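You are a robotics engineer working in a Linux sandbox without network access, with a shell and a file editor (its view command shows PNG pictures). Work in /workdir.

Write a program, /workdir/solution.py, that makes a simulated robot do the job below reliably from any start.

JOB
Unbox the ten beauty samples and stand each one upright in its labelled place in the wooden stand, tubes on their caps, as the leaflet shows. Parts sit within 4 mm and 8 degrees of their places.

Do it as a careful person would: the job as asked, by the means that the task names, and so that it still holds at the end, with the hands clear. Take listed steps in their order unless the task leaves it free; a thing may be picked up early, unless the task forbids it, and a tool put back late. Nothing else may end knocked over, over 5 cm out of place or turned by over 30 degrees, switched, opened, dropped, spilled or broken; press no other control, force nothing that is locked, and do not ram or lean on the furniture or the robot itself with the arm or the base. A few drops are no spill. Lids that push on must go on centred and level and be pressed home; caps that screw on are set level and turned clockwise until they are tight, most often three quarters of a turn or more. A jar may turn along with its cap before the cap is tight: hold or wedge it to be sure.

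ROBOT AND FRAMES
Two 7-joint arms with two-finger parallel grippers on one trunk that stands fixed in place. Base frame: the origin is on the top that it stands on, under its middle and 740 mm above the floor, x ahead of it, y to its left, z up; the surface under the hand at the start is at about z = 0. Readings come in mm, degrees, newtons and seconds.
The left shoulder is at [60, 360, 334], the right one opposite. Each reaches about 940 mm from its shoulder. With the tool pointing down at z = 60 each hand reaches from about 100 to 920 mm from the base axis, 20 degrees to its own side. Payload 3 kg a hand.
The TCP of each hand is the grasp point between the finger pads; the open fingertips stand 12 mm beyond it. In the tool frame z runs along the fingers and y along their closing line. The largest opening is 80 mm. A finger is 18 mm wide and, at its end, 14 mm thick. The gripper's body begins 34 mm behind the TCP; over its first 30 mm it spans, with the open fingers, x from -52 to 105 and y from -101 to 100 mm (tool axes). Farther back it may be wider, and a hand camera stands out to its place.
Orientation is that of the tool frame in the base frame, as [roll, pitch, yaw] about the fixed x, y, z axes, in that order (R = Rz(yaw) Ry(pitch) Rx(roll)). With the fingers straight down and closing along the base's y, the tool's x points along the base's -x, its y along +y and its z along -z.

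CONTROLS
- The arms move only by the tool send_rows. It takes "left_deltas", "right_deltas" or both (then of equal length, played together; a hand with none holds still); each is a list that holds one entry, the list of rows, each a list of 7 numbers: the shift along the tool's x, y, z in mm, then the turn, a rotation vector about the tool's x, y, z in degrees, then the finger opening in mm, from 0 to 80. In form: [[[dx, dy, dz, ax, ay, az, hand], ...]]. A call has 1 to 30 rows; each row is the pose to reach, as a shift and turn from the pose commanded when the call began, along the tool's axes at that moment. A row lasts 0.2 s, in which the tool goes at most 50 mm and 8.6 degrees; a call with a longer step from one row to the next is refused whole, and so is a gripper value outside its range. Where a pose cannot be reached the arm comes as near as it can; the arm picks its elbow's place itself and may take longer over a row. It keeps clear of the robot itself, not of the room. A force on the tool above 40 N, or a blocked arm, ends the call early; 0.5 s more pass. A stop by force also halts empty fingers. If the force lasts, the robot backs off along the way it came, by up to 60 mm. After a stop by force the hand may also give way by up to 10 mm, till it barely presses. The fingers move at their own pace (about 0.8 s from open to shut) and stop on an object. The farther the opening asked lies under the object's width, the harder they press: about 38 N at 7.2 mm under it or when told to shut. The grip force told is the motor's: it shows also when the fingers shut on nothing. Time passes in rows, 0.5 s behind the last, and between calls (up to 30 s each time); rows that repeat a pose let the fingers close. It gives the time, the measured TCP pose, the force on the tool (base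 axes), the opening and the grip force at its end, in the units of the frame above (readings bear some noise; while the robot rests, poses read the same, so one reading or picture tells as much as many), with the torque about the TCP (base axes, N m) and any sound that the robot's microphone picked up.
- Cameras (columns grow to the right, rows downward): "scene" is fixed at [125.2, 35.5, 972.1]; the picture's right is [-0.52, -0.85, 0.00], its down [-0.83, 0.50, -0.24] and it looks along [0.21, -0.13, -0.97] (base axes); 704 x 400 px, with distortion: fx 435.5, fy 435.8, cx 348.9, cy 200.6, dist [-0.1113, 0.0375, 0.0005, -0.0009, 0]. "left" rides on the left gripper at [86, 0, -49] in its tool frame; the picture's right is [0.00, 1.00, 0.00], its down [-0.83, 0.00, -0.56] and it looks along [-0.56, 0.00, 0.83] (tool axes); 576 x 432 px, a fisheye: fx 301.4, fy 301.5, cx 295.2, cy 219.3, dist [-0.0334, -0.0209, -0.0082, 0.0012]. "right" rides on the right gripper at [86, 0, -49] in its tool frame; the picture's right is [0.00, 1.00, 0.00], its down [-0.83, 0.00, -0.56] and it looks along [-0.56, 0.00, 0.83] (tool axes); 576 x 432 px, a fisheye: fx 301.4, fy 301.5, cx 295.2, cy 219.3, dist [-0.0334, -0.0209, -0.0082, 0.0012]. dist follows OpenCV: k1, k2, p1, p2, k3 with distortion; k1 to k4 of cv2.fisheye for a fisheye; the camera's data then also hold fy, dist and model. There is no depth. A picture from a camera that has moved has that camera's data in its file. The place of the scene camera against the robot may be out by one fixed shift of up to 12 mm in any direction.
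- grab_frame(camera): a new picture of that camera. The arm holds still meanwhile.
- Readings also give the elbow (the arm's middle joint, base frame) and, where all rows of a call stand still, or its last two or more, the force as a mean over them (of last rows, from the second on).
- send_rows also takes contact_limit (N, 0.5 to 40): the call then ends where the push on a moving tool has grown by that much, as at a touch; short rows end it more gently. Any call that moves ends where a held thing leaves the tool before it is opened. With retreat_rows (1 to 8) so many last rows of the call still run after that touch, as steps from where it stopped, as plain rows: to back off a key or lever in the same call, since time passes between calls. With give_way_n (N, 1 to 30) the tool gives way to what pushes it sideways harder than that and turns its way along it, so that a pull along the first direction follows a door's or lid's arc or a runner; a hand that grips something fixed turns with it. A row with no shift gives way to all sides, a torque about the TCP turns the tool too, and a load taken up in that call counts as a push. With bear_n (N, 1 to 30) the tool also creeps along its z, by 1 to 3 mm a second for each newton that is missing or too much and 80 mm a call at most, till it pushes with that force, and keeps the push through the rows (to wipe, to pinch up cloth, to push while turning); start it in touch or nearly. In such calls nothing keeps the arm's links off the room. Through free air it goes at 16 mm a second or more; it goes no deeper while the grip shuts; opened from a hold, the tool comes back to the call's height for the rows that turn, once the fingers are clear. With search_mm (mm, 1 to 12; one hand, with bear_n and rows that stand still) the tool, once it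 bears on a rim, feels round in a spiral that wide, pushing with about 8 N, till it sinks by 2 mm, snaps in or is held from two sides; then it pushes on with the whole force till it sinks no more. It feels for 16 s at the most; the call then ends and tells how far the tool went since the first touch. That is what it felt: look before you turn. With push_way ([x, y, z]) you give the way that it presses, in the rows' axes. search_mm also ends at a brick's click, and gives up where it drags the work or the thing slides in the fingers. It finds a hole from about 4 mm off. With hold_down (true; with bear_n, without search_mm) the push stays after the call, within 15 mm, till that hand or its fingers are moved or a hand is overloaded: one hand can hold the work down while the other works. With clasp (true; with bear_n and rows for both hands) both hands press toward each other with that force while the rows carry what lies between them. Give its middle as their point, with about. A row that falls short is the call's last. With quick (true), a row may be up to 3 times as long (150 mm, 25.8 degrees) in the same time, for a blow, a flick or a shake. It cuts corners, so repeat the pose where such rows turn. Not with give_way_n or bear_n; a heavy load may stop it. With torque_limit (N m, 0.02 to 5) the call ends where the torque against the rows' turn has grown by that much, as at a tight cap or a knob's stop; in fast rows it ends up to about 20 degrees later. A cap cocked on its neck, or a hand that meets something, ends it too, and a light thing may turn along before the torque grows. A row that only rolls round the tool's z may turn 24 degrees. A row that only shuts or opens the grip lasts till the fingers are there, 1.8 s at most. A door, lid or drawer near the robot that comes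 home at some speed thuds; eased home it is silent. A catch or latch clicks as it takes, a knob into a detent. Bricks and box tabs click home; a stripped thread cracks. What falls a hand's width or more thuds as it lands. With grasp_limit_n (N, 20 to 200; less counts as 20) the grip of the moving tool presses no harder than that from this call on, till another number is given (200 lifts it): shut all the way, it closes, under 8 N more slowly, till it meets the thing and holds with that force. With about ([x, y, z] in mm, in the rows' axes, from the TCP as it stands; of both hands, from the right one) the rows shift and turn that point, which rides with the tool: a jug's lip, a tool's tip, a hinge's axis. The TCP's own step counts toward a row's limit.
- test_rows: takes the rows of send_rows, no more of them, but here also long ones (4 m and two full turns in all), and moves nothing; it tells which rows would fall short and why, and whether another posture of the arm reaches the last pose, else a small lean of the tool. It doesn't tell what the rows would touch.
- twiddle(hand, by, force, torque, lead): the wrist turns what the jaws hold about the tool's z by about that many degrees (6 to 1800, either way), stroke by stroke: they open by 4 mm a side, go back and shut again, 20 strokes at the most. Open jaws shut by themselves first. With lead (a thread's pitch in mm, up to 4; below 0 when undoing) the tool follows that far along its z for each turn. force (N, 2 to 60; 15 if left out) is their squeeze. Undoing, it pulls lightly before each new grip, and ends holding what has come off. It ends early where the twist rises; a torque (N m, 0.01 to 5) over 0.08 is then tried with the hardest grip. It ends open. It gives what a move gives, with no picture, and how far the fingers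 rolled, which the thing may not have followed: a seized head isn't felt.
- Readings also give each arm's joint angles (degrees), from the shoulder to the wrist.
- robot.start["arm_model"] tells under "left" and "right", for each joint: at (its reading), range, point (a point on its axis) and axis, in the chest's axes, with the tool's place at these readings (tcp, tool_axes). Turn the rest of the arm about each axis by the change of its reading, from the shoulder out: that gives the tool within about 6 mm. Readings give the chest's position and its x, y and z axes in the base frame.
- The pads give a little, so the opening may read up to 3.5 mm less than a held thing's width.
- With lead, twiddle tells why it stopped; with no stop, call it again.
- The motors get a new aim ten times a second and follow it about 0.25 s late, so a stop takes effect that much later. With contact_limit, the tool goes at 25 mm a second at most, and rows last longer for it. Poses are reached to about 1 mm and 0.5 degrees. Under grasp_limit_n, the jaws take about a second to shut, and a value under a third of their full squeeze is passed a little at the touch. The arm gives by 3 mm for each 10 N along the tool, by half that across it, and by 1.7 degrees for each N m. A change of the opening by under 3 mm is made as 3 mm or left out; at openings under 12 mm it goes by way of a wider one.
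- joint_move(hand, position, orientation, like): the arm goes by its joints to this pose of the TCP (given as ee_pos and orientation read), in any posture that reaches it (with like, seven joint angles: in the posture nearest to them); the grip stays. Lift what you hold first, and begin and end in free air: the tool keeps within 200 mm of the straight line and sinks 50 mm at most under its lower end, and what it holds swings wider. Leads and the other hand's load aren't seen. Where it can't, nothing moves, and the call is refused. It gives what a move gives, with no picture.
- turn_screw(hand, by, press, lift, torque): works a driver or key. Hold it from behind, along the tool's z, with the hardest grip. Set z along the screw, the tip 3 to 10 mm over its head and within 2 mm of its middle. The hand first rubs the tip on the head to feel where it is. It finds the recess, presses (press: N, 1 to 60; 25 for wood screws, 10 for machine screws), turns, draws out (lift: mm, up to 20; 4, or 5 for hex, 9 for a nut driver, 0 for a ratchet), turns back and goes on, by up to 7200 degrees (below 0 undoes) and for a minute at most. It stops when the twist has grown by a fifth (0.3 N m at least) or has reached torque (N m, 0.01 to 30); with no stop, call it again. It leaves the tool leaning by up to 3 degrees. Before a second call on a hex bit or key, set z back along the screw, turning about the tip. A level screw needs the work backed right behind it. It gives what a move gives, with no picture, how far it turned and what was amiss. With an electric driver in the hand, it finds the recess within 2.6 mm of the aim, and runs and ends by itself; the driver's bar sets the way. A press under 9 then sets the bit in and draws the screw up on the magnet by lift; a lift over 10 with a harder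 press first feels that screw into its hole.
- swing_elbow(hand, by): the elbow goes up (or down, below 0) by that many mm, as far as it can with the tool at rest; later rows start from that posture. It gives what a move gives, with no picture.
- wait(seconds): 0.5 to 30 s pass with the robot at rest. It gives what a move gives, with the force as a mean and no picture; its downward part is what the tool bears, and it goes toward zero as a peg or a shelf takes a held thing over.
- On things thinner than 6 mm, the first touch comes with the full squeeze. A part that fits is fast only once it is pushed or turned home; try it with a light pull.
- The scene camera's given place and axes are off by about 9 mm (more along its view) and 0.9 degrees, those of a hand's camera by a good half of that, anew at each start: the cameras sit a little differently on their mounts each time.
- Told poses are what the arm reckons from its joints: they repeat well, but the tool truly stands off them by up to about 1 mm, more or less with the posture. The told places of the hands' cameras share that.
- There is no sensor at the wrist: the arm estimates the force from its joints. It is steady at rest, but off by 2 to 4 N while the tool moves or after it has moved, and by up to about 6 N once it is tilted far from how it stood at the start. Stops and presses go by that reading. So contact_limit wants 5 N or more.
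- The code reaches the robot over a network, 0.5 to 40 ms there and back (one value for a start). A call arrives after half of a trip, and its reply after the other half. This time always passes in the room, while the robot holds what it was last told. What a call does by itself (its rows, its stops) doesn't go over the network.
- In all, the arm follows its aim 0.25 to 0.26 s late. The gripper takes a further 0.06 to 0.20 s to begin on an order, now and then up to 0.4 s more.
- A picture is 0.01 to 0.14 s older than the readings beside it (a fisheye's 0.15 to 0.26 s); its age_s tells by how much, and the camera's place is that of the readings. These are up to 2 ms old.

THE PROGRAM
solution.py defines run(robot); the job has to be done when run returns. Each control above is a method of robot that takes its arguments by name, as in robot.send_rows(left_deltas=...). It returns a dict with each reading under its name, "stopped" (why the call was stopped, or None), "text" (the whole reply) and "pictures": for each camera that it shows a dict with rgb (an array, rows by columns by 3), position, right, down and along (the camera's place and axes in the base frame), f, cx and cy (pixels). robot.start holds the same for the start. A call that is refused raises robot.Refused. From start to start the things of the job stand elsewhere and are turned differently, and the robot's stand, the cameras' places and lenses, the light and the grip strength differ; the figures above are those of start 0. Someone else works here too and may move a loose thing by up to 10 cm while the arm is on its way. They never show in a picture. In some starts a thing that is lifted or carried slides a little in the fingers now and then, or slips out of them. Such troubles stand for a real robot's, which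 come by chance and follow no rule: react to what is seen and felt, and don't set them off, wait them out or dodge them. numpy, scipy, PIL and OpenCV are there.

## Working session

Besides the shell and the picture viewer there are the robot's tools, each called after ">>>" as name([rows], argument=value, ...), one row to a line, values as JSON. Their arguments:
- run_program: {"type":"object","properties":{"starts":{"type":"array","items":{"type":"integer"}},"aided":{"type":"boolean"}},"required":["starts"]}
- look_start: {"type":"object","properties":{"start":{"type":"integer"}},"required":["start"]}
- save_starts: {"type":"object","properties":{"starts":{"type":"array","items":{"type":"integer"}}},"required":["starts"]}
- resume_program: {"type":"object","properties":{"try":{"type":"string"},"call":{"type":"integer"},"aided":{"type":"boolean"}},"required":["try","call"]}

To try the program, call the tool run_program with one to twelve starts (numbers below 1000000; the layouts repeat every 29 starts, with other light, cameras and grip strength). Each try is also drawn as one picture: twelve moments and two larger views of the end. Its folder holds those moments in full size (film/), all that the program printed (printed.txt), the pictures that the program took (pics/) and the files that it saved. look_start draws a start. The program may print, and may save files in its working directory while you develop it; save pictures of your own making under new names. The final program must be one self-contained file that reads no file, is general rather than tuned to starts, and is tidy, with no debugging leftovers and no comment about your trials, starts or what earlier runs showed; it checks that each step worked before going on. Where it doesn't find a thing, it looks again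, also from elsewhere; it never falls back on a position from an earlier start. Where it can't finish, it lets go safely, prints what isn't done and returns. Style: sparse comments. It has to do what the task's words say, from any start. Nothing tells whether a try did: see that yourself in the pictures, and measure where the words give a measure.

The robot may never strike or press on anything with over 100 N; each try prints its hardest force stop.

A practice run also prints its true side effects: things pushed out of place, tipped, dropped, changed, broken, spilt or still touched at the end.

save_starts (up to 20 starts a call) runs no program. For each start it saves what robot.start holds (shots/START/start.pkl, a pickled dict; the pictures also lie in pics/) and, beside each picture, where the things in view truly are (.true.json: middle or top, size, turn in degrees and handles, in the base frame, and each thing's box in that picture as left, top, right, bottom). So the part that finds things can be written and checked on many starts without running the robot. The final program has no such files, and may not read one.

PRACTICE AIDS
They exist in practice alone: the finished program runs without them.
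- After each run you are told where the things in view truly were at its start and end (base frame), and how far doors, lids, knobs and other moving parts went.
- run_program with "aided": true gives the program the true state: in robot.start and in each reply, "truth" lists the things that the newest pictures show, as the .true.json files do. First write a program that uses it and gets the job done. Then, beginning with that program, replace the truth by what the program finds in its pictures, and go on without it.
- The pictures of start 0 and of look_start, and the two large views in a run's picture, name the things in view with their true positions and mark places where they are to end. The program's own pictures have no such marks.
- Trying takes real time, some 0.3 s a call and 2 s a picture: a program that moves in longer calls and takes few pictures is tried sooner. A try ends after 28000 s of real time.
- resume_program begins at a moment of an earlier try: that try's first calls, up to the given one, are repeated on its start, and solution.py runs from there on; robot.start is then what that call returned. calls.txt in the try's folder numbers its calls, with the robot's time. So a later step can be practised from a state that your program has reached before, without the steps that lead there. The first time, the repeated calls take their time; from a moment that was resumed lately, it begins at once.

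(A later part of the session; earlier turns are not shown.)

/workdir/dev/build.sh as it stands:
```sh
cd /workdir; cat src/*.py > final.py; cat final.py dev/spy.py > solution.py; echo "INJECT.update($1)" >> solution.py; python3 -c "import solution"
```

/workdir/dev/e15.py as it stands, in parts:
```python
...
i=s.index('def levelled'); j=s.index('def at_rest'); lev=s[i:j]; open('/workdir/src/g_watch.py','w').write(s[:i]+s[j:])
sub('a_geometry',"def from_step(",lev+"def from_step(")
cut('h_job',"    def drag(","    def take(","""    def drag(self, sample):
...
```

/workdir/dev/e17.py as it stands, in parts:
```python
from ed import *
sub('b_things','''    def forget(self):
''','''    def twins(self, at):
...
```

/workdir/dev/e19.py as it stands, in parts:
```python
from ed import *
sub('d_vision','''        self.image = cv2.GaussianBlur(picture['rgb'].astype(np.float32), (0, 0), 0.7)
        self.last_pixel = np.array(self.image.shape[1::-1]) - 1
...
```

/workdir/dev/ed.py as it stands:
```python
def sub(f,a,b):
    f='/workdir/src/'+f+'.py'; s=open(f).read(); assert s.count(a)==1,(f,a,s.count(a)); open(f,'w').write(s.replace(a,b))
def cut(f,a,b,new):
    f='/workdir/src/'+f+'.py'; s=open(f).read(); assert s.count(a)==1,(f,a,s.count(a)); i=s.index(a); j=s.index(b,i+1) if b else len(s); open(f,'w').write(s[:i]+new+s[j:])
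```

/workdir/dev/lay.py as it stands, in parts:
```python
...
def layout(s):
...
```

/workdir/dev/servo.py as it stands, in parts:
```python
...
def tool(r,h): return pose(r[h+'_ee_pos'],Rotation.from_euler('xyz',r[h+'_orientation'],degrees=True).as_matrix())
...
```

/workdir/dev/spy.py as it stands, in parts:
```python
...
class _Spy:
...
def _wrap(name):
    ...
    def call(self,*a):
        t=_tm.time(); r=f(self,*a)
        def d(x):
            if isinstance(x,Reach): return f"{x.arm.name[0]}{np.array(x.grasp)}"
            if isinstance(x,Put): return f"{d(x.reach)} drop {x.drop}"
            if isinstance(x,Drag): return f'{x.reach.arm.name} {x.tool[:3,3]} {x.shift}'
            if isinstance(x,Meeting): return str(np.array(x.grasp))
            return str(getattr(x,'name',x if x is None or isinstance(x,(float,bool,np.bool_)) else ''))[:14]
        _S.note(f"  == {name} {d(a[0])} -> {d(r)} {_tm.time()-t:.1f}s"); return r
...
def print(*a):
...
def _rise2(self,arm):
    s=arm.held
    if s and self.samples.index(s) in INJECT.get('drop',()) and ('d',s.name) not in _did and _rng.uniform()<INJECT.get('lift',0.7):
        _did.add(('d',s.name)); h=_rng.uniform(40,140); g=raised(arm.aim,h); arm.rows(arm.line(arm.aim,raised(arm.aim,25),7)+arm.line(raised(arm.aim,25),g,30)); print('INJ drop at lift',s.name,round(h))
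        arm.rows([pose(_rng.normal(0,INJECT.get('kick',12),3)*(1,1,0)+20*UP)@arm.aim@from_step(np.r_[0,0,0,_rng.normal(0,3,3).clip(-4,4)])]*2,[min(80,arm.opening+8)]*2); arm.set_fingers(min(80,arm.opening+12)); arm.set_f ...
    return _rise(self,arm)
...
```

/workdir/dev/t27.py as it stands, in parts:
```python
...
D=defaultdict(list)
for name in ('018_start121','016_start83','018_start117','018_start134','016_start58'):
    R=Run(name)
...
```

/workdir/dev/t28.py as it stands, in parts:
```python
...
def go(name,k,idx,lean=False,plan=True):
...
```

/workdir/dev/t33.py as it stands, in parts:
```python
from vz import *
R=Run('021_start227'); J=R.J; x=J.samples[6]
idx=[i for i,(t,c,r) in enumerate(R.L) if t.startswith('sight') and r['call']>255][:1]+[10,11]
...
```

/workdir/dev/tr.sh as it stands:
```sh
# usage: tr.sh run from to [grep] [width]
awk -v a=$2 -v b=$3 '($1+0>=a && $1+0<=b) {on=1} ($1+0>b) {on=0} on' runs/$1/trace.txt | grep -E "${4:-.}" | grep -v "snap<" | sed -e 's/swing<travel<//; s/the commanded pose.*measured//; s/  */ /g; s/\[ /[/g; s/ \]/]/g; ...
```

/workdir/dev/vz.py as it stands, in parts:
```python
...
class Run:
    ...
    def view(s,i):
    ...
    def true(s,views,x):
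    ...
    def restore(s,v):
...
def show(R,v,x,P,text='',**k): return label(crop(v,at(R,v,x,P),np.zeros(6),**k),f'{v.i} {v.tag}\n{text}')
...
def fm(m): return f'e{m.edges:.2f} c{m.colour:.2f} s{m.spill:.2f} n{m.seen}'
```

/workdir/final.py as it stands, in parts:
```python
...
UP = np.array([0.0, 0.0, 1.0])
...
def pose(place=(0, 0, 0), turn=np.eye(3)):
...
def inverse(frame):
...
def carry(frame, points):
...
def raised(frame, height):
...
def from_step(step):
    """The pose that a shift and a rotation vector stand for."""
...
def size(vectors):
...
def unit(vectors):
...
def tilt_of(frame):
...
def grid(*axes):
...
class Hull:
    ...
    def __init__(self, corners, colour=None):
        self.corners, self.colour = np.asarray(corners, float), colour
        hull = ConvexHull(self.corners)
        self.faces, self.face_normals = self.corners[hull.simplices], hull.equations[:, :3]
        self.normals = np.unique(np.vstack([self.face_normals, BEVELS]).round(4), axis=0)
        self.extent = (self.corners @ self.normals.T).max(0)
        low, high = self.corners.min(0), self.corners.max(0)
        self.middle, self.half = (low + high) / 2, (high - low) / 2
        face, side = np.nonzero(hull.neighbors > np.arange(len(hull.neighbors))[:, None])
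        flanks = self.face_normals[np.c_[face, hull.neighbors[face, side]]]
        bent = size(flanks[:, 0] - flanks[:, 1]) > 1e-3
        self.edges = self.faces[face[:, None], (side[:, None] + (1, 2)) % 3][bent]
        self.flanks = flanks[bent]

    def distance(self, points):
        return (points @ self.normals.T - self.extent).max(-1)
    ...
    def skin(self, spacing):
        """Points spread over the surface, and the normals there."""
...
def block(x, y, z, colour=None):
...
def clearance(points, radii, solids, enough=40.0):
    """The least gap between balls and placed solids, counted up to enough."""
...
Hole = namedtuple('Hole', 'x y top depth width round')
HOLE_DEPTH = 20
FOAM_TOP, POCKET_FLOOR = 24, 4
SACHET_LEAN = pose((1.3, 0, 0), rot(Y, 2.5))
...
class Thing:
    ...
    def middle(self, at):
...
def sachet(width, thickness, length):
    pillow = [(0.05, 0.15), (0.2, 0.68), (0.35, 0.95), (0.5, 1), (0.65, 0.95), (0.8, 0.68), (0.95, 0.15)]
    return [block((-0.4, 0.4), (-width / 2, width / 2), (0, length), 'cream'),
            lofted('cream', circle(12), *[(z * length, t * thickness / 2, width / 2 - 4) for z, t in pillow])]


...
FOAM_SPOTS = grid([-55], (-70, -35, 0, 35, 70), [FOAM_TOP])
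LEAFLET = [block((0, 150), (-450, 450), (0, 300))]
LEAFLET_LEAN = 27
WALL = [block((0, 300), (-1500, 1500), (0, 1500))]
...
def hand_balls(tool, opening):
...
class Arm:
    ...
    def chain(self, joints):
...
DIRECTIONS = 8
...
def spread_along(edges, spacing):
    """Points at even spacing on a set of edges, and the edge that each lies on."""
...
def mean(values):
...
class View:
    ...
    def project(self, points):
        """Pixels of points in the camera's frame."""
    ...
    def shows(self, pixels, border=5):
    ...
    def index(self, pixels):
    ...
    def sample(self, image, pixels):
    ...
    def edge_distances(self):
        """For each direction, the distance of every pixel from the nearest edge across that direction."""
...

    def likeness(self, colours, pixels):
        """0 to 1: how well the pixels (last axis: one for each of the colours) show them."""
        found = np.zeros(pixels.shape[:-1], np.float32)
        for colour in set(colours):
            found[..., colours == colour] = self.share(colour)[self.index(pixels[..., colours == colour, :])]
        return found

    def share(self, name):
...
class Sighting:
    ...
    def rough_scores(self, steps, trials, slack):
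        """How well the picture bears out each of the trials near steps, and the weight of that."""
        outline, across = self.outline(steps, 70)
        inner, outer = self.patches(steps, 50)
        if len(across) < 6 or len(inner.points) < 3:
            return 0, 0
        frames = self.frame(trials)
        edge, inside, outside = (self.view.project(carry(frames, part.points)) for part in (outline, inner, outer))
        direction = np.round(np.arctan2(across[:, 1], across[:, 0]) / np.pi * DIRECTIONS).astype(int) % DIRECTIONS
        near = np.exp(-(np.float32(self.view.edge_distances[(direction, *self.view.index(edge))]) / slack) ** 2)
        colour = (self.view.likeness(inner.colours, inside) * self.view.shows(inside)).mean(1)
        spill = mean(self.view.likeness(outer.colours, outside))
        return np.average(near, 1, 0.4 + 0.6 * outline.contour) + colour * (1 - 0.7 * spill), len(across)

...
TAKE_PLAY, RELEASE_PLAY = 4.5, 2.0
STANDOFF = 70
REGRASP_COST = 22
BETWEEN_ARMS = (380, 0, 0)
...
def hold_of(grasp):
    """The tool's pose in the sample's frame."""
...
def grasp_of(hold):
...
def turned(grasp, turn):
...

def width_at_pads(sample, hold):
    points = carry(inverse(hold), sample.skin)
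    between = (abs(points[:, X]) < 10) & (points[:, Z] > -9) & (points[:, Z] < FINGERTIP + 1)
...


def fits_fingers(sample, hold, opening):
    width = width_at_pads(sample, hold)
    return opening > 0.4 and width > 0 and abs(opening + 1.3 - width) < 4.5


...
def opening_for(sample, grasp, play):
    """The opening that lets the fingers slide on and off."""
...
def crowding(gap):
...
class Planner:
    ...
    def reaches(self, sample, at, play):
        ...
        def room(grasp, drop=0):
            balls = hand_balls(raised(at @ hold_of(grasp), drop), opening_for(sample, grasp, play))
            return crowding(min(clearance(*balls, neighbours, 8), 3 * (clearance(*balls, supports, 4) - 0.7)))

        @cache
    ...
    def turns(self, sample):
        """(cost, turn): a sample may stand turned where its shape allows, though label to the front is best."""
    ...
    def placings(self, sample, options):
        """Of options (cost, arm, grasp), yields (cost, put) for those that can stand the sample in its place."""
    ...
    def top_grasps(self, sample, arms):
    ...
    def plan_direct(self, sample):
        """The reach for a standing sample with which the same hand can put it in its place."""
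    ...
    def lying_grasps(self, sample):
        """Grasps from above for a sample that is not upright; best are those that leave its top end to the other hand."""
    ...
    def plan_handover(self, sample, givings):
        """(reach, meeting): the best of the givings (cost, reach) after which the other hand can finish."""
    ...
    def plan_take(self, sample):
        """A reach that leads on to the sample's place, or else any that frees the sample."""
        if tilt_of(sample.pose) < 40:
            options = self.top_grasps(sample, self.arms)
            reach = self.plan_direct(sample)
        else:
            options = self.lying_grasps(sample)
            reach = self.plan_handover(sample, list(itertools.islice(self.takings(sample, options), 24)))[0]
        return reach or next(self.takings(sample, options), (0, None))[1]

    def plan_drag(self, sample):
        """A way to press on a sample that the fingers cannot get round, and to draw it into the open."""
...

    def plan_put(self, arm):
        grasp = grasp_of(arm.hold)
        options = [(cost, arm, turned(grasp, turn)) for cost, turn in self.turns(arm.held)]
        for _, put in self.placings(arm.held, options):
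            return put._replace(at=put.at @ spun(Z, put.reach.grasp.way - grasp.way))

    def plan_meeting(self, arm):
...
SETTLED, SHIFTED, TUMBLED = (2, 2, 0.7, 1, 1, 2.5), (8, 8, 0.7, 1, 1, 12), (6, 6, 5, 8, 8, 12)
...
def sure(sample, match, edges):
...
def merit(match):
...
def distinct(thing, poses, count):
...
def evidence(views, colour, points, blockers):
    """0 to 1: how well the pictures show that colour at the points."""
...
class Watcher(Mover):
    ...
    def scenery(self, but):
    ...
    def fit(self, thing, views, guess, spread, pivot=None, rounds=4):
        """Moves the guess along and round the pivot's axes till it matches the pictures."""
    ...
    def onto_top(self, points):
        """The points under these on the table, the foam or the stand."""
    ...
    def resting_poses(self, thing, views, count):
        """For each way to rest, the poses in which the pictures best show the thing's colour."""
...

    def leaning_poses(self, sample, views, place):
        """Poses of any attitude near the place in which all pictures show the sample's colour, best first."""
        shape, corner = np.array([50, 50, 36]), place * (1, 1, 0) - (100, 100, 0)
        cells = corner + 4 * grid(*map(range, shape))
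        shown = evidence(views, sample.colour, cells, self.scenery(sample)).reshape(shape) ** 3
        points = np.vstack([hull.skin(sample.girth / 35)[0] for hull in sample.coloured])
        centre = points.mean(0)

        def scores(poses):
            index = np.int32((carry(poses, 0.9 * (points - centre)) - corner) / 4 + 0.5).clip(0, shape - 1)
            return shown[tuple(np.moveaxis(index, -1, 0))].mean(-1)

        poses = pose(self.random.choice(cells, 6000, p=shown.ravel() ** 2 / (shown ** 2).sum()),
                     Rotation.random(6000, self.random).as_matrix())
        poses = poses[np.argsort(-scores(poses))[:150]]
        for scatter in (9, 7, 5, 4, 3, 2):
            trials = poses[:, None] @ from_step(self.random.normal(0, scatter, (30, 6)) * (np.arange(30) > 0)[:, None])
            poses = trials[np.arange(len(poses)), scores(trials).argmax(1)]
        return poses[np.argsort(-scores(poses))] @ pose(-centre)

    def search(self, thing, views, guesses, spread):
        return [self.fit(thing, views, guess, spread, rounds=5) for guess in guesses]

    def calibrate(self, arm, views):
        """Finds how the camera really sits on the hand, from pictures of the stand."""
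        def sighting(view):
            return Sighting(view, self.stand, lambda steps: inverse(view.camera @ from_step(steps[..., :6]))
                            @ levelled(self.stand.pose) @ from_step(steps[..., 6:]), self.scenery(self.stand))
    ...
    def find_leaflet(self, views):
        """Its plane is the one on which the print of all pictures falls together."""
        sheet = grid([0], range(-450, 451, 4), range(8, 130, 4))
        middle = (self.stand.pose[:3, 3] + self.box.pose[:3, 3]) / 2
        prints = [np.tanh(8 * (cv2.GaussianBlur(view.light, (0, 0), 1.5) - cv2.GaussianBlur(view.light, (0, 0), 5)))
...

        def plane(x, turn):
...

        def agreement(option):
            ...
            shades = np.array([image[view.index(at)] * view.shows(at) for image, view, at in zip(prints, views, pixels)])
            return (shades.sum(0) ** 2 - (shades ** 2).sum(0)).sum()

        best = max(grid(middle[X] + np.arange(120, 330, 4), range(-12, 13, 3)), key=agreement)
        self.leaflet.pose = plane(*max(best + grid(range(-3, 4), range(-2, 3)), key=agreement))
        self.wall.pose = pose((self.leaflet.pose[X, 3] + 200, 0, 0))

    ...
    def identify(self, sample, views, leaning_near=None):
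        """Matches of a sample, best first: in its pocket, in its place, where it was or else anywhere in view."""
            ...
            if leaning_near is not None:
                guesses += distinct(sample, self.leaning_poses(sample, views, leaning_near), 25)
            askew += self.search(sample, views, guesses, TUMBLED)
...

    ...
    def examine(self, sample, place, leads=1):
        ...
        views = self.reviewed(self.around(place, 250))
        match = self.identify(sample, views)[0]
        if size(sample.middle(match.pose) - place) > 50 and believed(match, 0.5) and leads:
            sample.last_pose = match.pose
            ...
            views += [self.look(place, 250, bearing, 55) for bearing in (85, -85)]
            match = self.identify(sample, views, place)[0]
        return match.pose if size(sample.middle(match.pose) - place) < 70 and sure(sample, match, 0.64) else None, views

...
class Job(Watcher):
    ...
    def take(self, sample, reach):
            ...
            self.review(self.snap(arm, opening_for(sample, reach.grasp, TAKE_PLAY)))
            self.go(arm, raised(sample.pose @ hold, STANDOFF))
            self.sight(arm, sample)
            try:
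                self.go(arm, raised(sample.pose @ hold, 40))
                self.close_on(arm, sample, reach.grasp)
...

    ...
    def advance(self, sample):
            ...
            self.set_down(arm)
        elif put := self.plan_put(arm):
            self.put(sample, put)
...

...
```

```bash
cd /workdir; cat dev/fp.py; sh dev/tr.sh 022_start236 127 170 "==|!!!|close_on|fit sight|PIC" 170 | head -24; echo; sh dev/tr.sh 022_start237 70 240 "==|!!!|close_on|fit sight" 170 | head -24; grep -m3 "id.*examine" runs/022_start233/trace.txt | cut -c1-200
```

```text
# fp.py run:k:call ...  -> crops of first two close views after call
from vz import *
ims=[]
for a in sys.argv[1:]:
    name,k,call=a.split(':'); R=Run(name); x=R.J.samples[int(k)]
    ks=[i for i,(t,c,r) in enumerate(R.L) if r['call']<=int(call) and 'around' in t][-2:]
    nxt=R.L[min(ks[-1]+1,len(R.L)-1)][2]['extra']; P=nxt['poses'][x.name]; P=nxt['last'][x.name] if P is None else P
    for i in ks:
        v=R.view(i); R.restore(v); im=big(v,1,1.15)
        draw(im,at(R,v,x,P),np.zeros(6),1,(0,255,0),150); ims.append(label(im[::-1,::-1][60:432,40:536].copy(),f'{name} {i}'))
    print(a,R.true([v],x),x.middle(P),tilt_of(P))
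while len(ims)%4 and len(ims)>2: ims.append(ims[0]*0)
n=4 if len(ims)>2 else 2
cv2.imwrite('v/a.png',cv2.resize(np.vstack([np.hstack(ims[i:i+n]) for i in range(0,len(ims),n)]),None,fx=.8,fy=.8,interpolation=cv2.INTER_AREA))
!!! the small left the fingers
 == plan_take small -> r[180. -40. 52. 5. 0.] 7.3s
 fit sight<take<_bring2 small v1 e0.94 c0.83 s0.03 n241 at[419.6 80.9 51.3] err[0.6 -0.1 2.3] tilt49/49
147 t254.1 send r close_on<take<_bring2 p[410. 79.6 64.5]  op69.2 
148 t255.6 send r grip<close_on<take<_bring2 p[409.8 79.3 64.6]  op52.1 
149 t256.7 send r sf<close_on<take<_bring2 p[409.8 79.2 64.5]  op68.8 
!!! the fingers missed the small
 == plan_take small -> l[180. -30. 44. 6. 0.] 3.5s
 fit sight<take<_bring2 small v1 e0.98 c0.85 s0.00 n214 at[418.9 81.6 49.3] err[-0.1 -0.4 2.3] tilt48/48
167 t288.9 send l close_on<take<_bring2 p[414.3 81.7 57.4]  op69.2 
168 t290.2 send l grip<close_on<take<_bring2 p[414.2 81.7 57.8]  op52.1 
169 t291.3 send l sf<close_on<take<_bring2 p[414.2 81.7 57.8]  op68.8 
!!! the fingers missed the small

!!! the large left the fingers
 == plan_take large -> r[180. -50. 64. 3. 0.] 4.3s
 fit sight<take<_bring2 large v1 e0.84 c0.85 s0.06 n299 at[362.9 208.4 56.2] err[0.9 0.4 1.2] tilt52/52
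103 t199.8 send r close_on<take<_bring2 p[351.4 207.8 67.4]  op80.0 
104 t201.3 send r grip<close_on<take<_bring2 p[351.3 207.8 67.7]  op67.0 
 == plan_put right -> None 0.0s
 == plan_meeting right -> None 0.5s
 == plan_rest right -> r[-173.5 -47.6 66.4 2.1 1.8] drop 0 4.7s
 == plan_take large -> r[0 -90 26 10 0] 2.7s
 fit sight<take<_bring2 large v1 e0.86 c0.83 s0.53 n271 at[400.6 337.9 4.8] err[0.6 -0.1 0.8] tilt90/90
162 t332.0 send r close_on<take<_bring2 p[382.8 353.2 12.3]  op80.0 
163 t333.5 send r grip<close_on<take<_bring2 p[381.8 353.3 12.2]  op65.2 
164 t334.6 send r sf<close_on<take<_bring2 p[381.8 353.3 12.2]  op80.0 
!!! the fingers missed the large
 == plan_take large -> l[0 -90 34 10 0] 2.6s
 fit sight<take<_bring2 large v1 e0.87 c0.72 s0.42 n271 at[400.3 337.9 5.5] err[0.3 -0.1 1.5] tilt90/90
191 t398.9 send l close_on<take<_bring2 p[387.8 347.8 12.6]  op80.0 
192 t400.4 send l grip<close_on<take<_bring2 p[387.8 347.7 12.8]  op65.2 
193 t401.4 send l sf<close_on<take<_bring2 p[387.8 347.7 12.7]  op80.0 
!!! the fingers missed the large
 == plan_take large -> r[0 -90 26 10 0] 2.3s
 fit sight<take<_bring2 large v1 e0.86 c0.82 s0.52 n271 at[400.8 337.7 4.8] err[0.8 0.7 0.8] tilt91/90
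221 t471.8 send r close_on<take<_bring2 p[382.7 352.7 12.5]  op80.0 
222 t472.7 send r grip<close_on<take<_bring2 p[382.7 352.7 12.6]  op67.6 
    fit identify<examine<find lipstick v2 e0.30 c0.00 s0.00 n224 [-6.2 -1.9 -0.  -0.4 -0.1 -0.7] at[327.8  88.   38.4] err[ 55.8 128.    3.4] tilt0/0
    fit identify<examine<find lipstick v2 e0.39 c0.17 s0.08 n120 [-2.7  4.4 -1.2  2.   1.4  2.4] at[ 272.8 -233.8   40.6] err[   0.8 -193.8    5.6] tilt2/0
    fit identify<examine<find lipstick v2 e0.27 c0.15 s0.10 n119 [-0.6  2.5 -0.7  0.5  0.6 24.9] at[ 274.9 -235.6   41.2] err[   2.9 -195.6    6.2] tilt1/0
```

```bash
cd /workdir; cat > dev/t37.py <<'E'
from vz import *
import glob
print({tuple(np.round(t['size'])) for n in range(29) for k,t in layout(n).items() if 'leaflet' in k})
ims=[]
for name in ['022_start233','021_start218','021_start229','021_start227','021_start230','021_start228','018_start134','021_start203']:
    R=Run(name); J=R.J; views=[R.view(i) for i in range(12)]; R.restore(R.view(12)); T=R.true(views,J.leaflet)
    ys=np.arange(-450,451,4); sheet=grid([0],ys,range(8,130,4))
    prints=[np.tanh(8*(cv2.GaussianBlur(v.light,(0,0),1.5)-cv2.GaussianBlur(v.light,(0,0),5))) for v in views]
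    px=[v.project(carry(inverse(v.camera)@J.leaflet.pose,sheet)) for v in views]
    sh=np.array([im[v.index(a)]*v.shows(a) for im,v,a in zip(prints,views,px)])
    ag=(sh.sum(0)**2-(sh**2).sum(0)).reshape(len(ys),-1)
    W=int(T['size'][1]/4)|1 if T['size'][1]>100 else int(T['size'][0]/4)|1
    for prof in (ag.sum(1),np.tanh(ag.sum(1)/np.percentile(ag.sum(1),85)*3)):
        y=ys[np.convolve(prof,np.ones(W),'same').argmax()]; print(name,round(y-carry(inverse(J.leaflet.pose),[T['centre']])[0,1]),end=' | ')
    print(T['size'],T['centre'])
    ims.append(np.hstack([cv2.resize((128+sh.mean(0).reshape(len(ys),-1).T[::-1,::-1]*300).clip(0,255).astype(np.uint8),None,fx=3,fy=3),cv2.resize((ag.T[::-1,::-1]*20).clip(0,255).astype(np.uint8),None,fx=3,fy=3)]))
cv2.imwrite('v/a.png',np.vstack(ims))
E
dev/py dev/t37.py
```

```text
{(np.float64(420.0), np.float64(193.0), np.float64(265.0))}
022_start233 -90 | 022_start233 -90 | [420.0, 193.0, 265.0] [560.0, -70.0, 133.0]
021_start218 5 | 021_start218 5 | [420.0, 193.0, 265.0] [570.0, -261.0, 133.0]
021_start229 -98 | 021_start229 -90 | [420.0, 193.0, 265.0] [557.0, 60.0, 133.0]
021_start227 -51 | 021_start227 -11 | [420.0, 193.0, 265.0] [620.0, 19.0, 133.0]
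021_start230 -98 | 021_start230 -30 | [420.0, 193.0, 265.0] [568.0, 40.0, 133.0]
021_start228 -100 | 021_start228 -100 | [420.0, 193.0, 265.0] [574.0, -112.0, 133.0]
018_start134 -35 | 018_start134 -35 | [420.0, 193.0, 265.0] [619.0, 42.0, 133.0]
021_start203 5 | 021_start203 5 | [420.0, 193.0, 265.0] [610.0, -89.0, 133.0]
```

View /workdir/v/a.png

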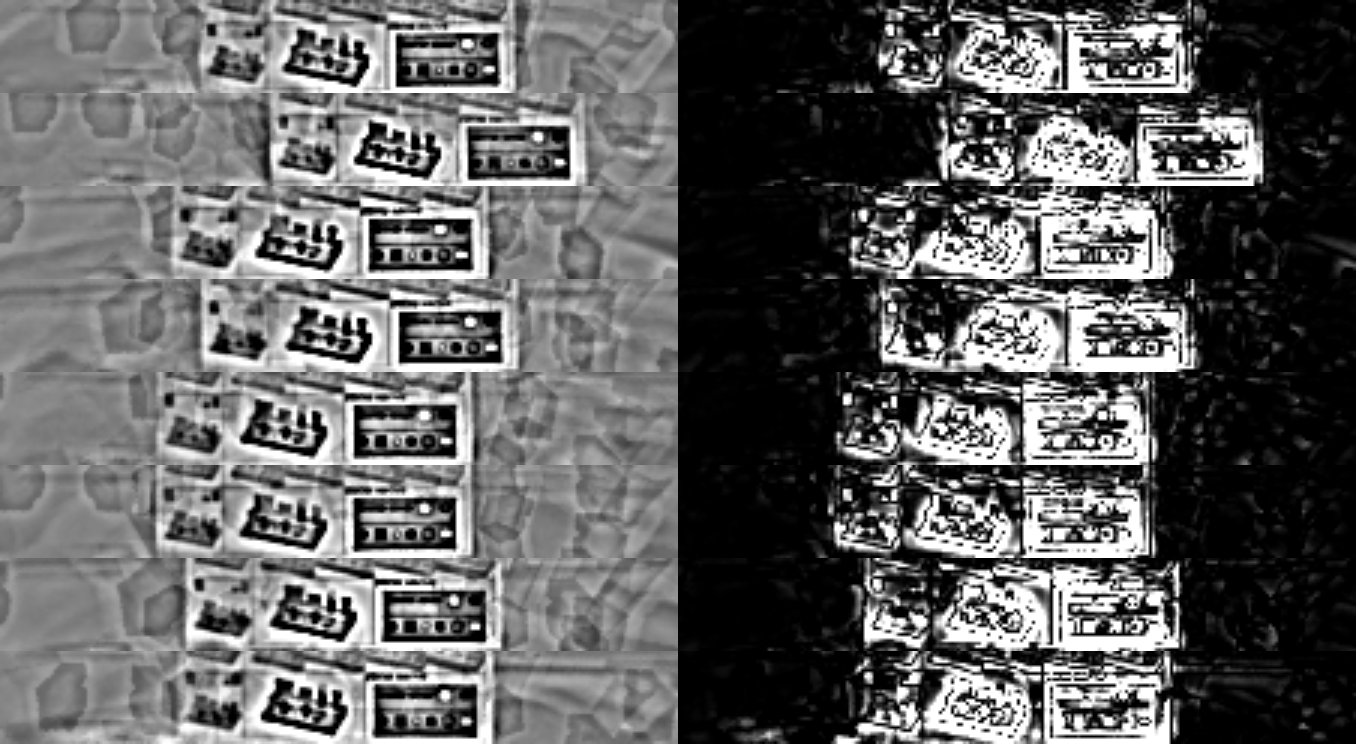

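```bash
cd /workdir; cat > dev/e20.py <<'E'
from ed import *
sub('b_things','LEAFLET = [block((0, 150), (-450, 450), (0, 300))]\nLEAFLET_LEAN = 27','LEAFLET_WIDTH, LEAFLET_LEAN = 420, 27\nLEAFLET = [block((0, 150), (-235, 235), (0, 300))]')
sub('g_watch','''        sheet = grid([0], range(-450, 451, 4), range(8, 130, 4))
''','''        columns = np.arange(-500, 501, 4)
        sheet = grid([0], columns, range(8, 130, 4))
''')
sub('g_watch','''            return (shades.sum(0) ** 2 - (shades ** 2).sum(0)).sum()

        best = max(grid(middle[X] + np.arange(120, 330, 4), range(-12, 13, 3)), key=agreement)
        self.leaflet.pose = plane(*max(best + grid(range(-3, 4), range(-2, 3)), key=agreement))
''','''            by_column = (shades.sum(0) ** 2 - (shades ** 2).sum(0)).reshape(len(columns), -1).sum(1)
            sums = np.convolve(by_column, np.ones(LEAFLET_WIDTH // 4), 'same')
            return sums.max(), columns[sums.argmax()]

        best = max(grid(middle[X] + np.arange(120, 330, 4), range(-12, 13, 3)), key=agreement)
        best = max(best + grid(range(-3, 4), range(-2, 3)), key=agreement)
        self.leaflet.pose = plane(*best) @ pose((0, agreement(best)[1], 0))
''')
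sub('e_plan','''    return opening > 0.4 and width > 0 and abs(opening + 1.3 - width) < 4.5
''','''    return opening > 0.4 and width > 0 and -3.2 < width - opening < 5.8 + 2 * SEAM * sample.thin
''')
sub('b_things','HOLE_DEPTH = 20\n','HOLE_DEPTH, SEAM = 20, 4\n')
sub('b_things','width / 2 - 4) for','width / 2 - SEAM) for')
sub('e_plan','''def width_at_pads''','''def withdrawn(tool, distance):
    """The pose moved upward within the plane between the fingers."""
    return pose(distance * unit(UP - tool[:3, Y] * tool[Z, Y])) @ tool


def width_at_pads''')
sub('e_plan','''            balls = hand_balls(raised(at @ hold_of(grasp), drop), opening_for(sample, grasp, play))
            return crowding(min(clearance(*balls, neighbours, 8), 3 * (clearance(*balls, supports, 4) - 0.7)))
''','''            tool, gaps = raised(at @ hold_of(grasp), drop), []
            for each in [tool] + [withdrawn(tool, LEAD_IN)] * int(abs(tool[Z, Y]) > 0.1):
                balls = hand_balls(each, opening_for(sample, grasp, play))
                gaps += [clearance(*balls, neighbours, 8), 3 * (clearance(*balls, supports, 4) - 0.7)]
            return crowding(min(gaps))
''')
sub('e_plan','STANDOFF = 70\n','STANDOFF, LEAD_IN = 70, 40\n')
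sub('h_job','''            self.go(arm, raised(sample.pose @ hold, STANDOFF))''','''            self.go(arm, raised(withdrawn(sample.pose @ hold, LEAD_IN), STANDOFF - LEAD_IN))''')
sub('h_job','''self.go(arm, raised(sample.pose @ hold, 40))''','''self.go(arm, withdrawn(sample.pose @ hold, LEAD_IN))''')
sub('e_plan','''        if tilt_of(sample.pose) < 40:
            options = self.top_grasps(sample, self.arms)
            reach = self.plan_direct(sample)
        else:
            options = self.lying_grasps(sample)
            reach = self.plan_handover(sample, list(itertools.islice(self.takings(sample, options), 24)))[0]
        return reach or next(self.takings(sample, options), (0, None))[1]
''','''        tilt = tilt_of(sample.pose)
        if tilt < 60 and (reach := self.plan_direct(sample)):
            return reach
        options = self.top_grasps(sample, self.arms) if tilt < 40 else self.lying_grasps(sample)
        takings = list(itertools.islice(self.takings(sample, options), 24))
        return self.plan_handover(sample, takings)[0] or (takings[0][1] if takings else None)
''')
E
cd dev; ./py e20.py; cd ..; cat > dev/t37.py <<'E'
from vz import *
import glob
for p in sorted(glob.glob('/workdir/runs/02[12]*/log.pkl')):
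    name=p.split('/')[-2]; R=Run(name); J=R.J; views=[R.view(i) for i in range(12)]; R.restore(R.view(12)); T=R.true(views,J.leaflet)
    J.find_leaflet(views); print(name[4:],carry(inverse(J.leaflet.pose),[T['centre']])[0].round(),end='; ')
E
dev/py dev/t37.py; cat > dev/t38.py <<'E'
from t28 import *
R=Run('022_start233'); print([(i,t,r['call']) for i,(t,c,r) in enumerate(R.L) if 62<r['call']<100])
E
dev/py dev/t38.py
```

```text
start203 [ 25.   9. 162.]; start206 [ 26.  12. 162.]; start217 [ 27.   0. 163.]; start218 [ 26. -11. 162.]; start221 [ 25.   1. 162.]; start225 [ 25.   1. 162.]; start227 [ 26.   1. 162.]; start228 [ 25.   0. 162.]; start229 [ 26.   6. 163.]; start230 [ 26.   8. 163.]; start233 [ 26.  -0. 162.]; start234 [ 25.  12. 162.]; start236 [ 26.   0. 163.]; start237 [ 25.  -0. 162.]; start238 [ 25.   7. 162.]; start239 [ 26.  -0. 162.]; start240 [ 25.   1. 162.]; start241 [ 25.   1. 162.]; [(16, 'look<around<examine<find<_bring2', 68), (17, 'look<around<examine<find<_bring2', 71), (18, 'look<examine<find<_bring2', 76), (19, 'look<examine<find<_bring2', 79), (20, 'look<overview<clues<find<_bring2', 83), (21, 'look<overview<clues<find<_bring2', 86), (22, 'look<overview<clues<find<_bring2', 89), (23, 'look<overview<clues<find<_bring2', 93), (24, 'look<around<examine<find<_bring2', 96), (25, 'look<around<examine<find<_bring2', 99)]
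```

```bash
cd /workdir; sed -i 's/LEAFLET = \[block((0, 150)/LEAFLET = [block((0, 180)/' src/b_things.py; cat > dev/t38.py <<'E'
from vz import *
def go(name,k,idx,lean=False,plan=True):
    R=Run(name); J=R.J; x=J.samples[k]
    R.restore(R.view(12)); J.find_leaflet([R.view(i) for i in range(12)]); L=J.leaflet.pose
    vs=[R.view(i) for i in idx]; R.restore(vs[-1]); J.leaflet.pose=L; x.pose=None; x.last_pose=None; T=R.true(vs,x); t=time.time()
    ms=J.identify(x,vs,np.array(T['centre'])+(-20,-20,0) if lean else None); print(name,x.name,T['centre'],T['tilt'],[(fm(m),x.middle(m.pose).round(),round(tilt_of(m.pose))) for m in ms[:2]],f'{time.time()-t:.1f}s')
    x.pose=ms[0].pose
    if plan:
        t=time.time(); r=J.plan_take(x); print('  take',r and (r.arm.name,np.array(r.grasp)),f'{time.time()-t:.1f}s')
        if r:
            a=r.arm; a.held,a.hold=x,hold_of(r.grasp); print('   put',bool(J.plan_put(a)),'meet',bool(J.plan_meeting(a)))
        if not r:
            t=time.time()
            try: d=J.plan_drag(x); print('  drag',d.reach.arm.name,d.tool[:3,3],d.tool[:3,2],d.shift,f'{time.time()-t:.1f}s')
            except Setback as e: print('  ',e,time.time()-t)
    return [show(R,v,x,x.pose,H=260,W=300) for v in vs[:2]]
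def after(name,call,n=2):
    R=Run(name); return [i for i,(t,c,r) in enumerate(R.L) if r['call']>call][:n]
if __name__=='__main__':
    ims=go('022_start233',0,(16,17))+go('022_start233',0,(16,17,18,19),True)+go('022_start236',1,after('022_start236',127,4),True)+go('022_start237',0,after('022_start237',70,4),True)
    cv2.imwrite('v/a.png',np.vstack([np.hstack(ims[::2]),np.hstack(ims[1::2])]))
E
dev/py dev/t38.py
```

```text
022_start233 large sachet [462.0, 211.0, 24.0] 117 [('e0.92 c0.77 s0.27 n542', array([462., 211.,  23.]), 117), ('e0.69 c0.76 s0.21 n611', array([409., 215.,  81.]), 17)] 2.8s
  take ('right', array([   0, -110,   34,    0,    0])) 3.1s
   put False meet True
022_start233 large sachet [462.0, 211.0, 24.0] 117 [('e0.81 c0.80 s0.71 n142', array([515., 669.,  50.]), 1), ('e0.84 c0.78 s0.72 n132', array([515., 669.,  50.]), 2)] 16.6s
  take ('left', array([270,   0,  88,   0,   0])) 0.0s
   put True meet False
022_start236 small sachet [419.0, 81.0, 49.0] 49 [('e0.94 c0.84 s0.01 n907', array([419.,  81.,  51.]), 51), ('e0.94 c0.83 s0.01 n903', array([419.,  81.,  51.]), 51)] 16.3s
  take ('right', array([  0., -40.,  52.,   3.,   0.])) 3.1s
   put False meet False
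022_start237 large sachet [362.0, 208.0, 55.0] 52 [('e0.94 c0.83 s0.07 n994', array([362., 208.,  55.]), 53), ('e0.94 c0.83 s0.07 n994', array([362., 208.,  55.]), 53)] 16.8s
  take ('right', array([  0., -50.,  64.,   3.,   0.])) 2.8s
   put True meet False
```

View /workdir/v/a.png

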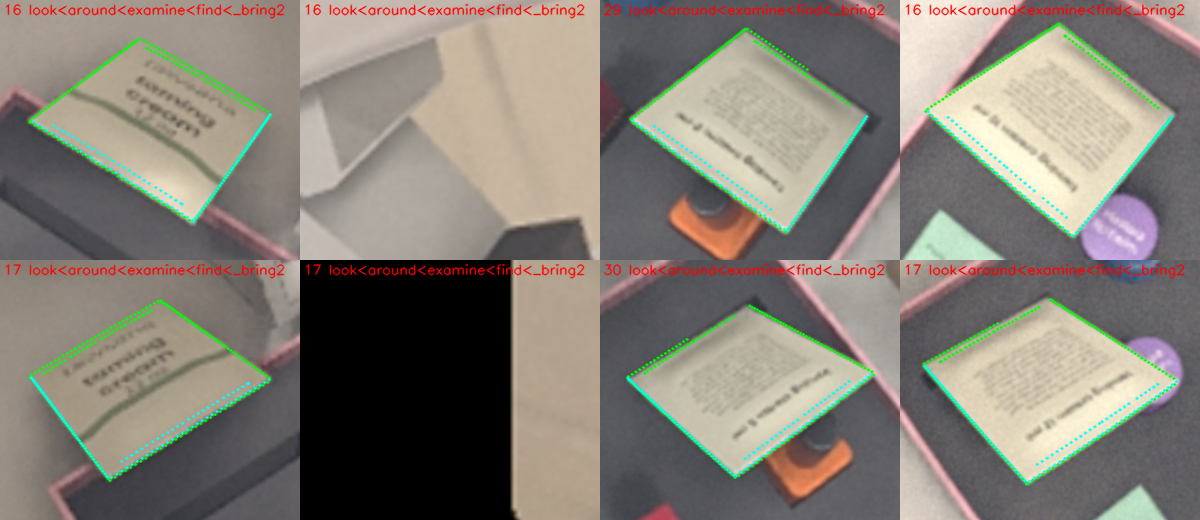

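```bash
cd /workdir; cat > dev/t39.py <<'E'
from t38 import *
R=Run('022_start233'); J=R.J; x=J.samples[0]
R.restore(R.view(12)); J.find_leaflet([R.view(i) for i in range(12)]); L=J.leaflet.pose
vs=[R.view(i) for i in (16,17,18,19)]; R.restore(vs[-1]); J.leaflet.pose=L; x.pose=None; x.last_pose=None
P=J.identify(x,vs[:2])[0].pose
print([fm(J.fit(x,w,P,TUMBLED)) for w in [vs]+[[v] for v in vs]])
print([(x.middle(p).round(),round(tilt_of(p))) for p in J.resting_poses(x,vs,5)])
Q=distinct(x,J.leaning_poses(x,vs,np.array([440,190,50.])),25); print([(x.middle(p).round(),round(tilt_of(p))) for p in Q[:12]])
ims=[]
for v in vs:
    ims.append(np.vstack([big(v,.6)[::-1,::-1],cv2.resize(cv2.cvtColor((v.share('cream').astype(float)*(1-v.share('wood'))*255).astype(np.uint8),cv2.COLOR_GRAY2BGR),None,fx=.6,fy=.6)[::-1,::-1]]))
cv2.imwrite('v/a.png',np.hstack(ims))
E
dev/py dev/t39.py
```

```text
['e0.89 c0.75 s0.27 n1084', 'e0.93 c0.79 s0.28 n272', 'e0.94 c0.77 s0.25 n270', 'e0.87 c0.66 s0.19 n272', 'e0.89 c0.81 s0.37 n267']
[(array([680., 175.,  50.]), 0), (array([385.,  50.,  74.]), 0), (array([510., 670.,  50.]), 0), (array([480.,  85.,  50.]), 0), (array([490., 585.,  50.]), 0), (array([500., 200.,   4.]), 90), (array([505., 215.,   4.]), 90), (array([510., 205.,   4.]), 90), (array([575., 205.,   4.]), 90), (array([475., 205.,   4.]), 90)]
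[(array([556.,  75., 121.]), 91), (array([548.,  64., 124.]), 84), (array([504., 211., -36.]), 2), (array([506., 211., -28.]), 80), (array([497., 216., -10.]), 16), (array([492., 217., -33.]), 1), (array([481., 211.,   8.]), 141), (array([503., 217., -11.]), 111), (array([499., 205., -23.]), 30), (array([498., 213.,  -9.]), 138), (array([493., 210., -60.]), 22), (array([486., 215.,  -6.]), 14)]
```

View /workdir/v/a.png

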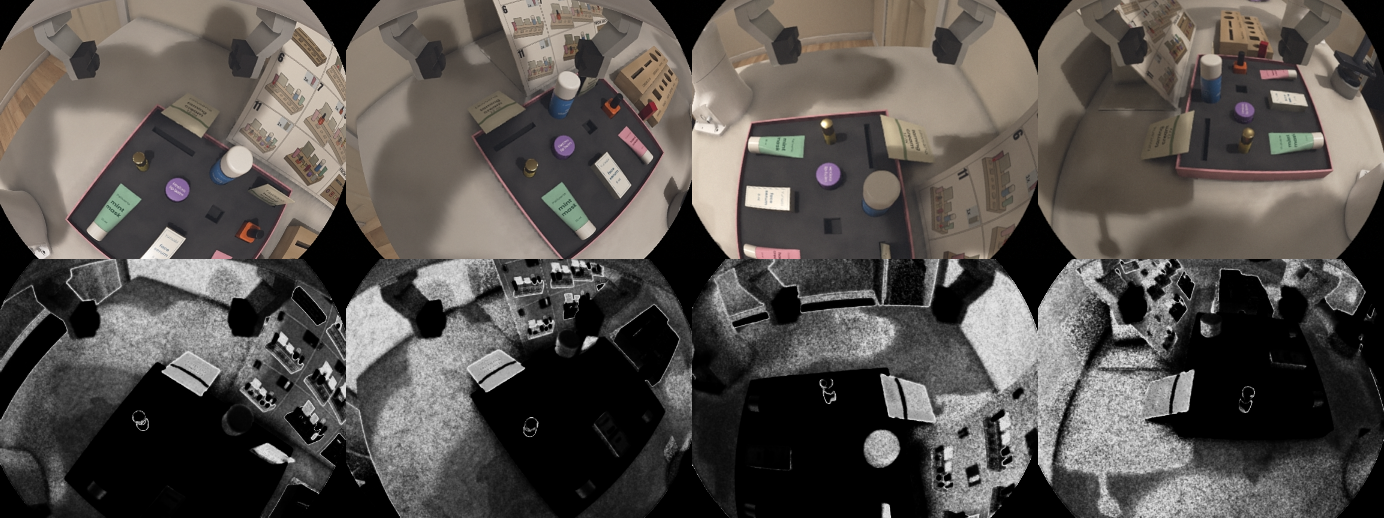

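```bash
cd /workdir; cat > dev/e21.py <<'E'
from ed import *
cut('g_watch','    def leaning_poses(','    def search(','''    def leaning_poses(self, sample, views, place):
        """Poses of any attitude near the place in which all pictures show the sample's colour and creases, best first."""
        cells = place * (1, 1, 0) + grid(range(-100, 101, 5), range(-100, 101, 5), range(5, 110, 5))
        cells = cells[cells[:, Z] > self.onto_top(cells)[:, Z]]
        odds = np.float64(evidence(views, sample.colour, cells, self.scenery(sample))) ** 4 + 1e-9
        inner = np.vstack([hull.skin(sample.girth / 25)[0] for hull in sample.coloured])
        centre = inner.mean(0)
        creases = np.vstack([hull.edges[hull.sharp] for hull in sample.hulls]) - centre
        points, index = spread_along(creases, size(creases[:, 1] - creases[:, 0]).sum() / 25.3)
        ahead, inner = points + unit(creases[index, 1] - creases[index, 0]), 0.85 * (inner - centre)

        def scores(poses, slack):
            total = 0
            for view in views:
                edge, along, inside = (view.project(carry(inverse(view.camera) @ poses, each)) for each in (points, ahead, inner))
                colour = (view.share(sample.colour)[view.index(inside)] * view.shows(inside)).mean(-1, dtype=float)
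                total += np.sqrt(colour) * (0.2 + view.nearness(edge, (along - edge)[..., ::-1] * (1, -1), slack).mean(-1))
            return total

        poses = pose(self.random.choice(cells, 20000, p=odds / odds.sum()), Rotation.random(20000, self.random).as_matrix())
        poses = poses[np.argsort(-scores(poses, 9))[:200]]
        for scatter in (9, 8, 7, 6, 5, 4, 3, 2):
            trials = poses[:, None] @ from_step(self.random.normal(0, scatter, (40, 6)) * self.random.uniform(size=(40, 1)))
            poses = trials[np.arange(len(poses)), scores(trials, scatter).argmax(1)]
        return poses[np.argsort(-scores(poses, 3))] @ pose(-centre)

''')
sub('a_geometry','''        self.flanks = flanks[bent]
''','''        self.flanks = flanks[bent]
        self.sharp = size(self.flanks[:, 0] - self.flanks[:, 1]) > 0.7
''')
sub('d_vision','''        direction = np.round(np.arctan2(across[:, 1], across[:, 0]) / np.pi * DIRECTIONS).astype(int) % DIRECTIONS
        near = np.exp(-(np.float32(self.view.edge_distances[(direction, *self.view.index(edge))]) / slack) ** 2)
''','''        near = self.view.nearness(edge, across, slack)
''')
sub('d_vision','''    def likeness(self''','''    def nearness(self, pixels, across, slack):
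        """0 to 1: how near the pixels are to edges across those directions."""
        direction = np.round(np.arctan2(across[..., 1], across[..., 0]) / np.pi * DIRECTIONS).astype(int) % DIRECTIONS
        return np.exp(-(np.float32(self.edge_distances[(direction, *self.index(pixels))]) / slack) ** 2)

    def likeness(self''')
sub('g_watch','leaning_near), 25)','leaning_near), 12)')
E
cd dev; ./py e21.py; cd ..; cat > dev/t39.py <<'E'
from t38 import *
for name,k,idx in [('022_start233',0,(16,17,18,19)),('019_start154',0,(17,18,25,26)),('019_start154',0,(17,18)),('022_start236',1,after('022_start236',127,2)),('022_start237',0,after('022_start237',70,2)),('021_start225',8,after('021_start225',324,2)),('019_start147',2,(46,47))]:
    R=Run(name); J=R.J; x=J.samples[k]
    vs=[R.view(i) for i in idx]; R.restore(vs[-1]); x.pose=None; x.last_pose=None; T=R.true(vs,x)
    for rep in range(2):
        t=time.time(); Q=distinct(x,J.leaning_poses(x,vs,np.array(T['centre'])+(-30,-20,0)),12); t=time.time()-t
        ms=J.search(x,vs,Q,TUMBLED); b=np.argmax([merit(m) for m in ms])
        print(name,T['centre'],T['tilt'],f'{t:.1f}s near ranks',[i for i,p in enumerate(Q) if size(x.middle(p)-T['centre'])<10],'best',b,fm(ms[b]),x.middle(ms[b].pose).round(),round(tilt_of(ms[b].pose)))
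E
dev/py dev/t39.py
```

```text
022_start233 [462.0, 211.0, 24.0] 117 6.9s near ranks [0, 7] best 0 e0.89 c0.76 s0.26 n957 [462. 211.  24.] 63
022_start233 [462.0, 211.0, 24.0] 117 6.1s near ranks [0] best 0 e0.89 c0.75 s0.27 n1084 [462. 211.  24.] 117
019_start154 [439.0, -5.0, 67.0] 93 6.5s near ranks [0] best 0 e0.82 c0.88 s0.26 n1164 [438.  -5.  69.] 93
019_start154 [439.0, -5.0, 67.0] 93 5.7s near ranks [2, 10] best 2 e0.82 c0.84 s0.27 n1165 [438.  -5.  69.] 87
019_start154 [439.0, -5.0, 67.0] 93 3.3s near ranks [0] best 6 e0.82 c0.84 s0.27 n581 [438.  -5.  69.] 93
019_start154 [439.0, -5.0, 67.0] 93 3.2s near ranks [0] best 0 e0.82 c0.81 s0.26 n584 [438.  -5.  69.] 87
022_start236 [419.0, 81.0, 49.0] 49 3.7s near ranks [0] best 0 e0.97 c0.84 s0.00 n420 [419.  81.  51.] 51
022_start236 [419.0, 81.0, 49.0] 49 3.4s near ranks [0] best 0 e0.97 c0.84 s0.00 n482 [419.  81.  51.] 129
022_start237 [362.0, 208.0, 55.0] 52 3.5s near ranks [0] best 0 e0.97 c0.73 s0.01 n506 [361. 208.  56.] 52
022_start237 [362.0, 208.0, 55.0] 52 3.3s near ranks [7] best 8 e0.94 c0.81 s0.17 n313 [376. 208.  44.] 128
021_start225 [335.0, 105.0, 35.0] 55 4.3s near ranks [2, 3, 6] best 2 e0.98 c0.68 s0.02 n242 [335. 105.  35.] 56
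021_start225 [335.0, 105.0, 35.0] 55 3.9s near ranks [2, 3, 4, 6] best 2 e0.98 c0.67 s0.02 n254 [335. 105.  35.] 125
019_start147 [477.0, -112.0, 22.0] 95 2.4s near ranks [1, 3] best 0 e0.78 c0.90 s0.00 n187 [ 490. -105.   -9.] 148
019_start147 [477.0, -112.0, 22.0] 95 2.0s near ranks [1, 3, 11] best 10 e0.78 c0.90 s0.05 n207 [487. -99.  -3.] 142
```

```bash
cd /workdir; cat > dev/e22.py <<'E'
from ed import *
sub('g_watch','''        match = self.identify(sample, views)[0]
        if size(''','''        match = self.identify(sample, views, place)[0]
        if size(''')
sub('g_watch','''        return match.pose if size(sample.middle(match.pose) - place) < 70 and sure(sample, match, 0.64) else None, views''',
'''        found = size(sample.middle(match.pose) - place) < 70 and sure(sample, match, 0.64)
        return (match.pose if found else None), views''')
sub('e_plan','''        return self.plan_handover(sample, takings)[0] or (takings[0][1] if takings else None)
''','''        reaches = [reach for _, reach in takings]
        direct = (reach for reach in reaches if self.plan_put(sample, reach.arm, reach.grasp))
        return self.plan_handover(sample, takings)[0] or next(itertools.chain(direct, reaches), None)
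''')
sub('e_plan','''    def plan_put(self, arm):
        grasp = grasp_of(arm.hold)
        options = [(cost, arm, turned(grasp, turn)) for cost, turn in self.turns(arm.held)]
        for _, put in self.placings(arm.held, options):''','''    def plan_put(self, sample, arm, grasp):
        options = [(cost, arm, turned(grasp, turn)) for cost, turn in self.turns(sample)]
        for _, put in self.placings(sample, options):''')
sub('h_job','self.plan_put(arm)','self.plan_put(sample, arm, grasp_of(arm.hold))')
E
cd dev; ./py e22.py; cd ..; sed -i 's/J.plan_put(a)/J.plan_put(a.held,a,grasp_of(a.hold))/g' dev/mock.py dev/t38.py; sed -i "s/h=_rng.uniform(40,140)/h=_rng.uniform(*INJECT.get('h',(40,140)))/" dev/spy.py; sed -i "s/t=_tm.time(); r=f(self,\*a)/t=_tm.time(); r=f(self,*a)\n        if name=='plan_put' and 'plan_take' in _who(1): return r/" dev/spy.py; sh dev/build.sh "drop={0,1},lift=1,kick=7,upto=1,h=(100,150)"
```

```text
(no output)
```

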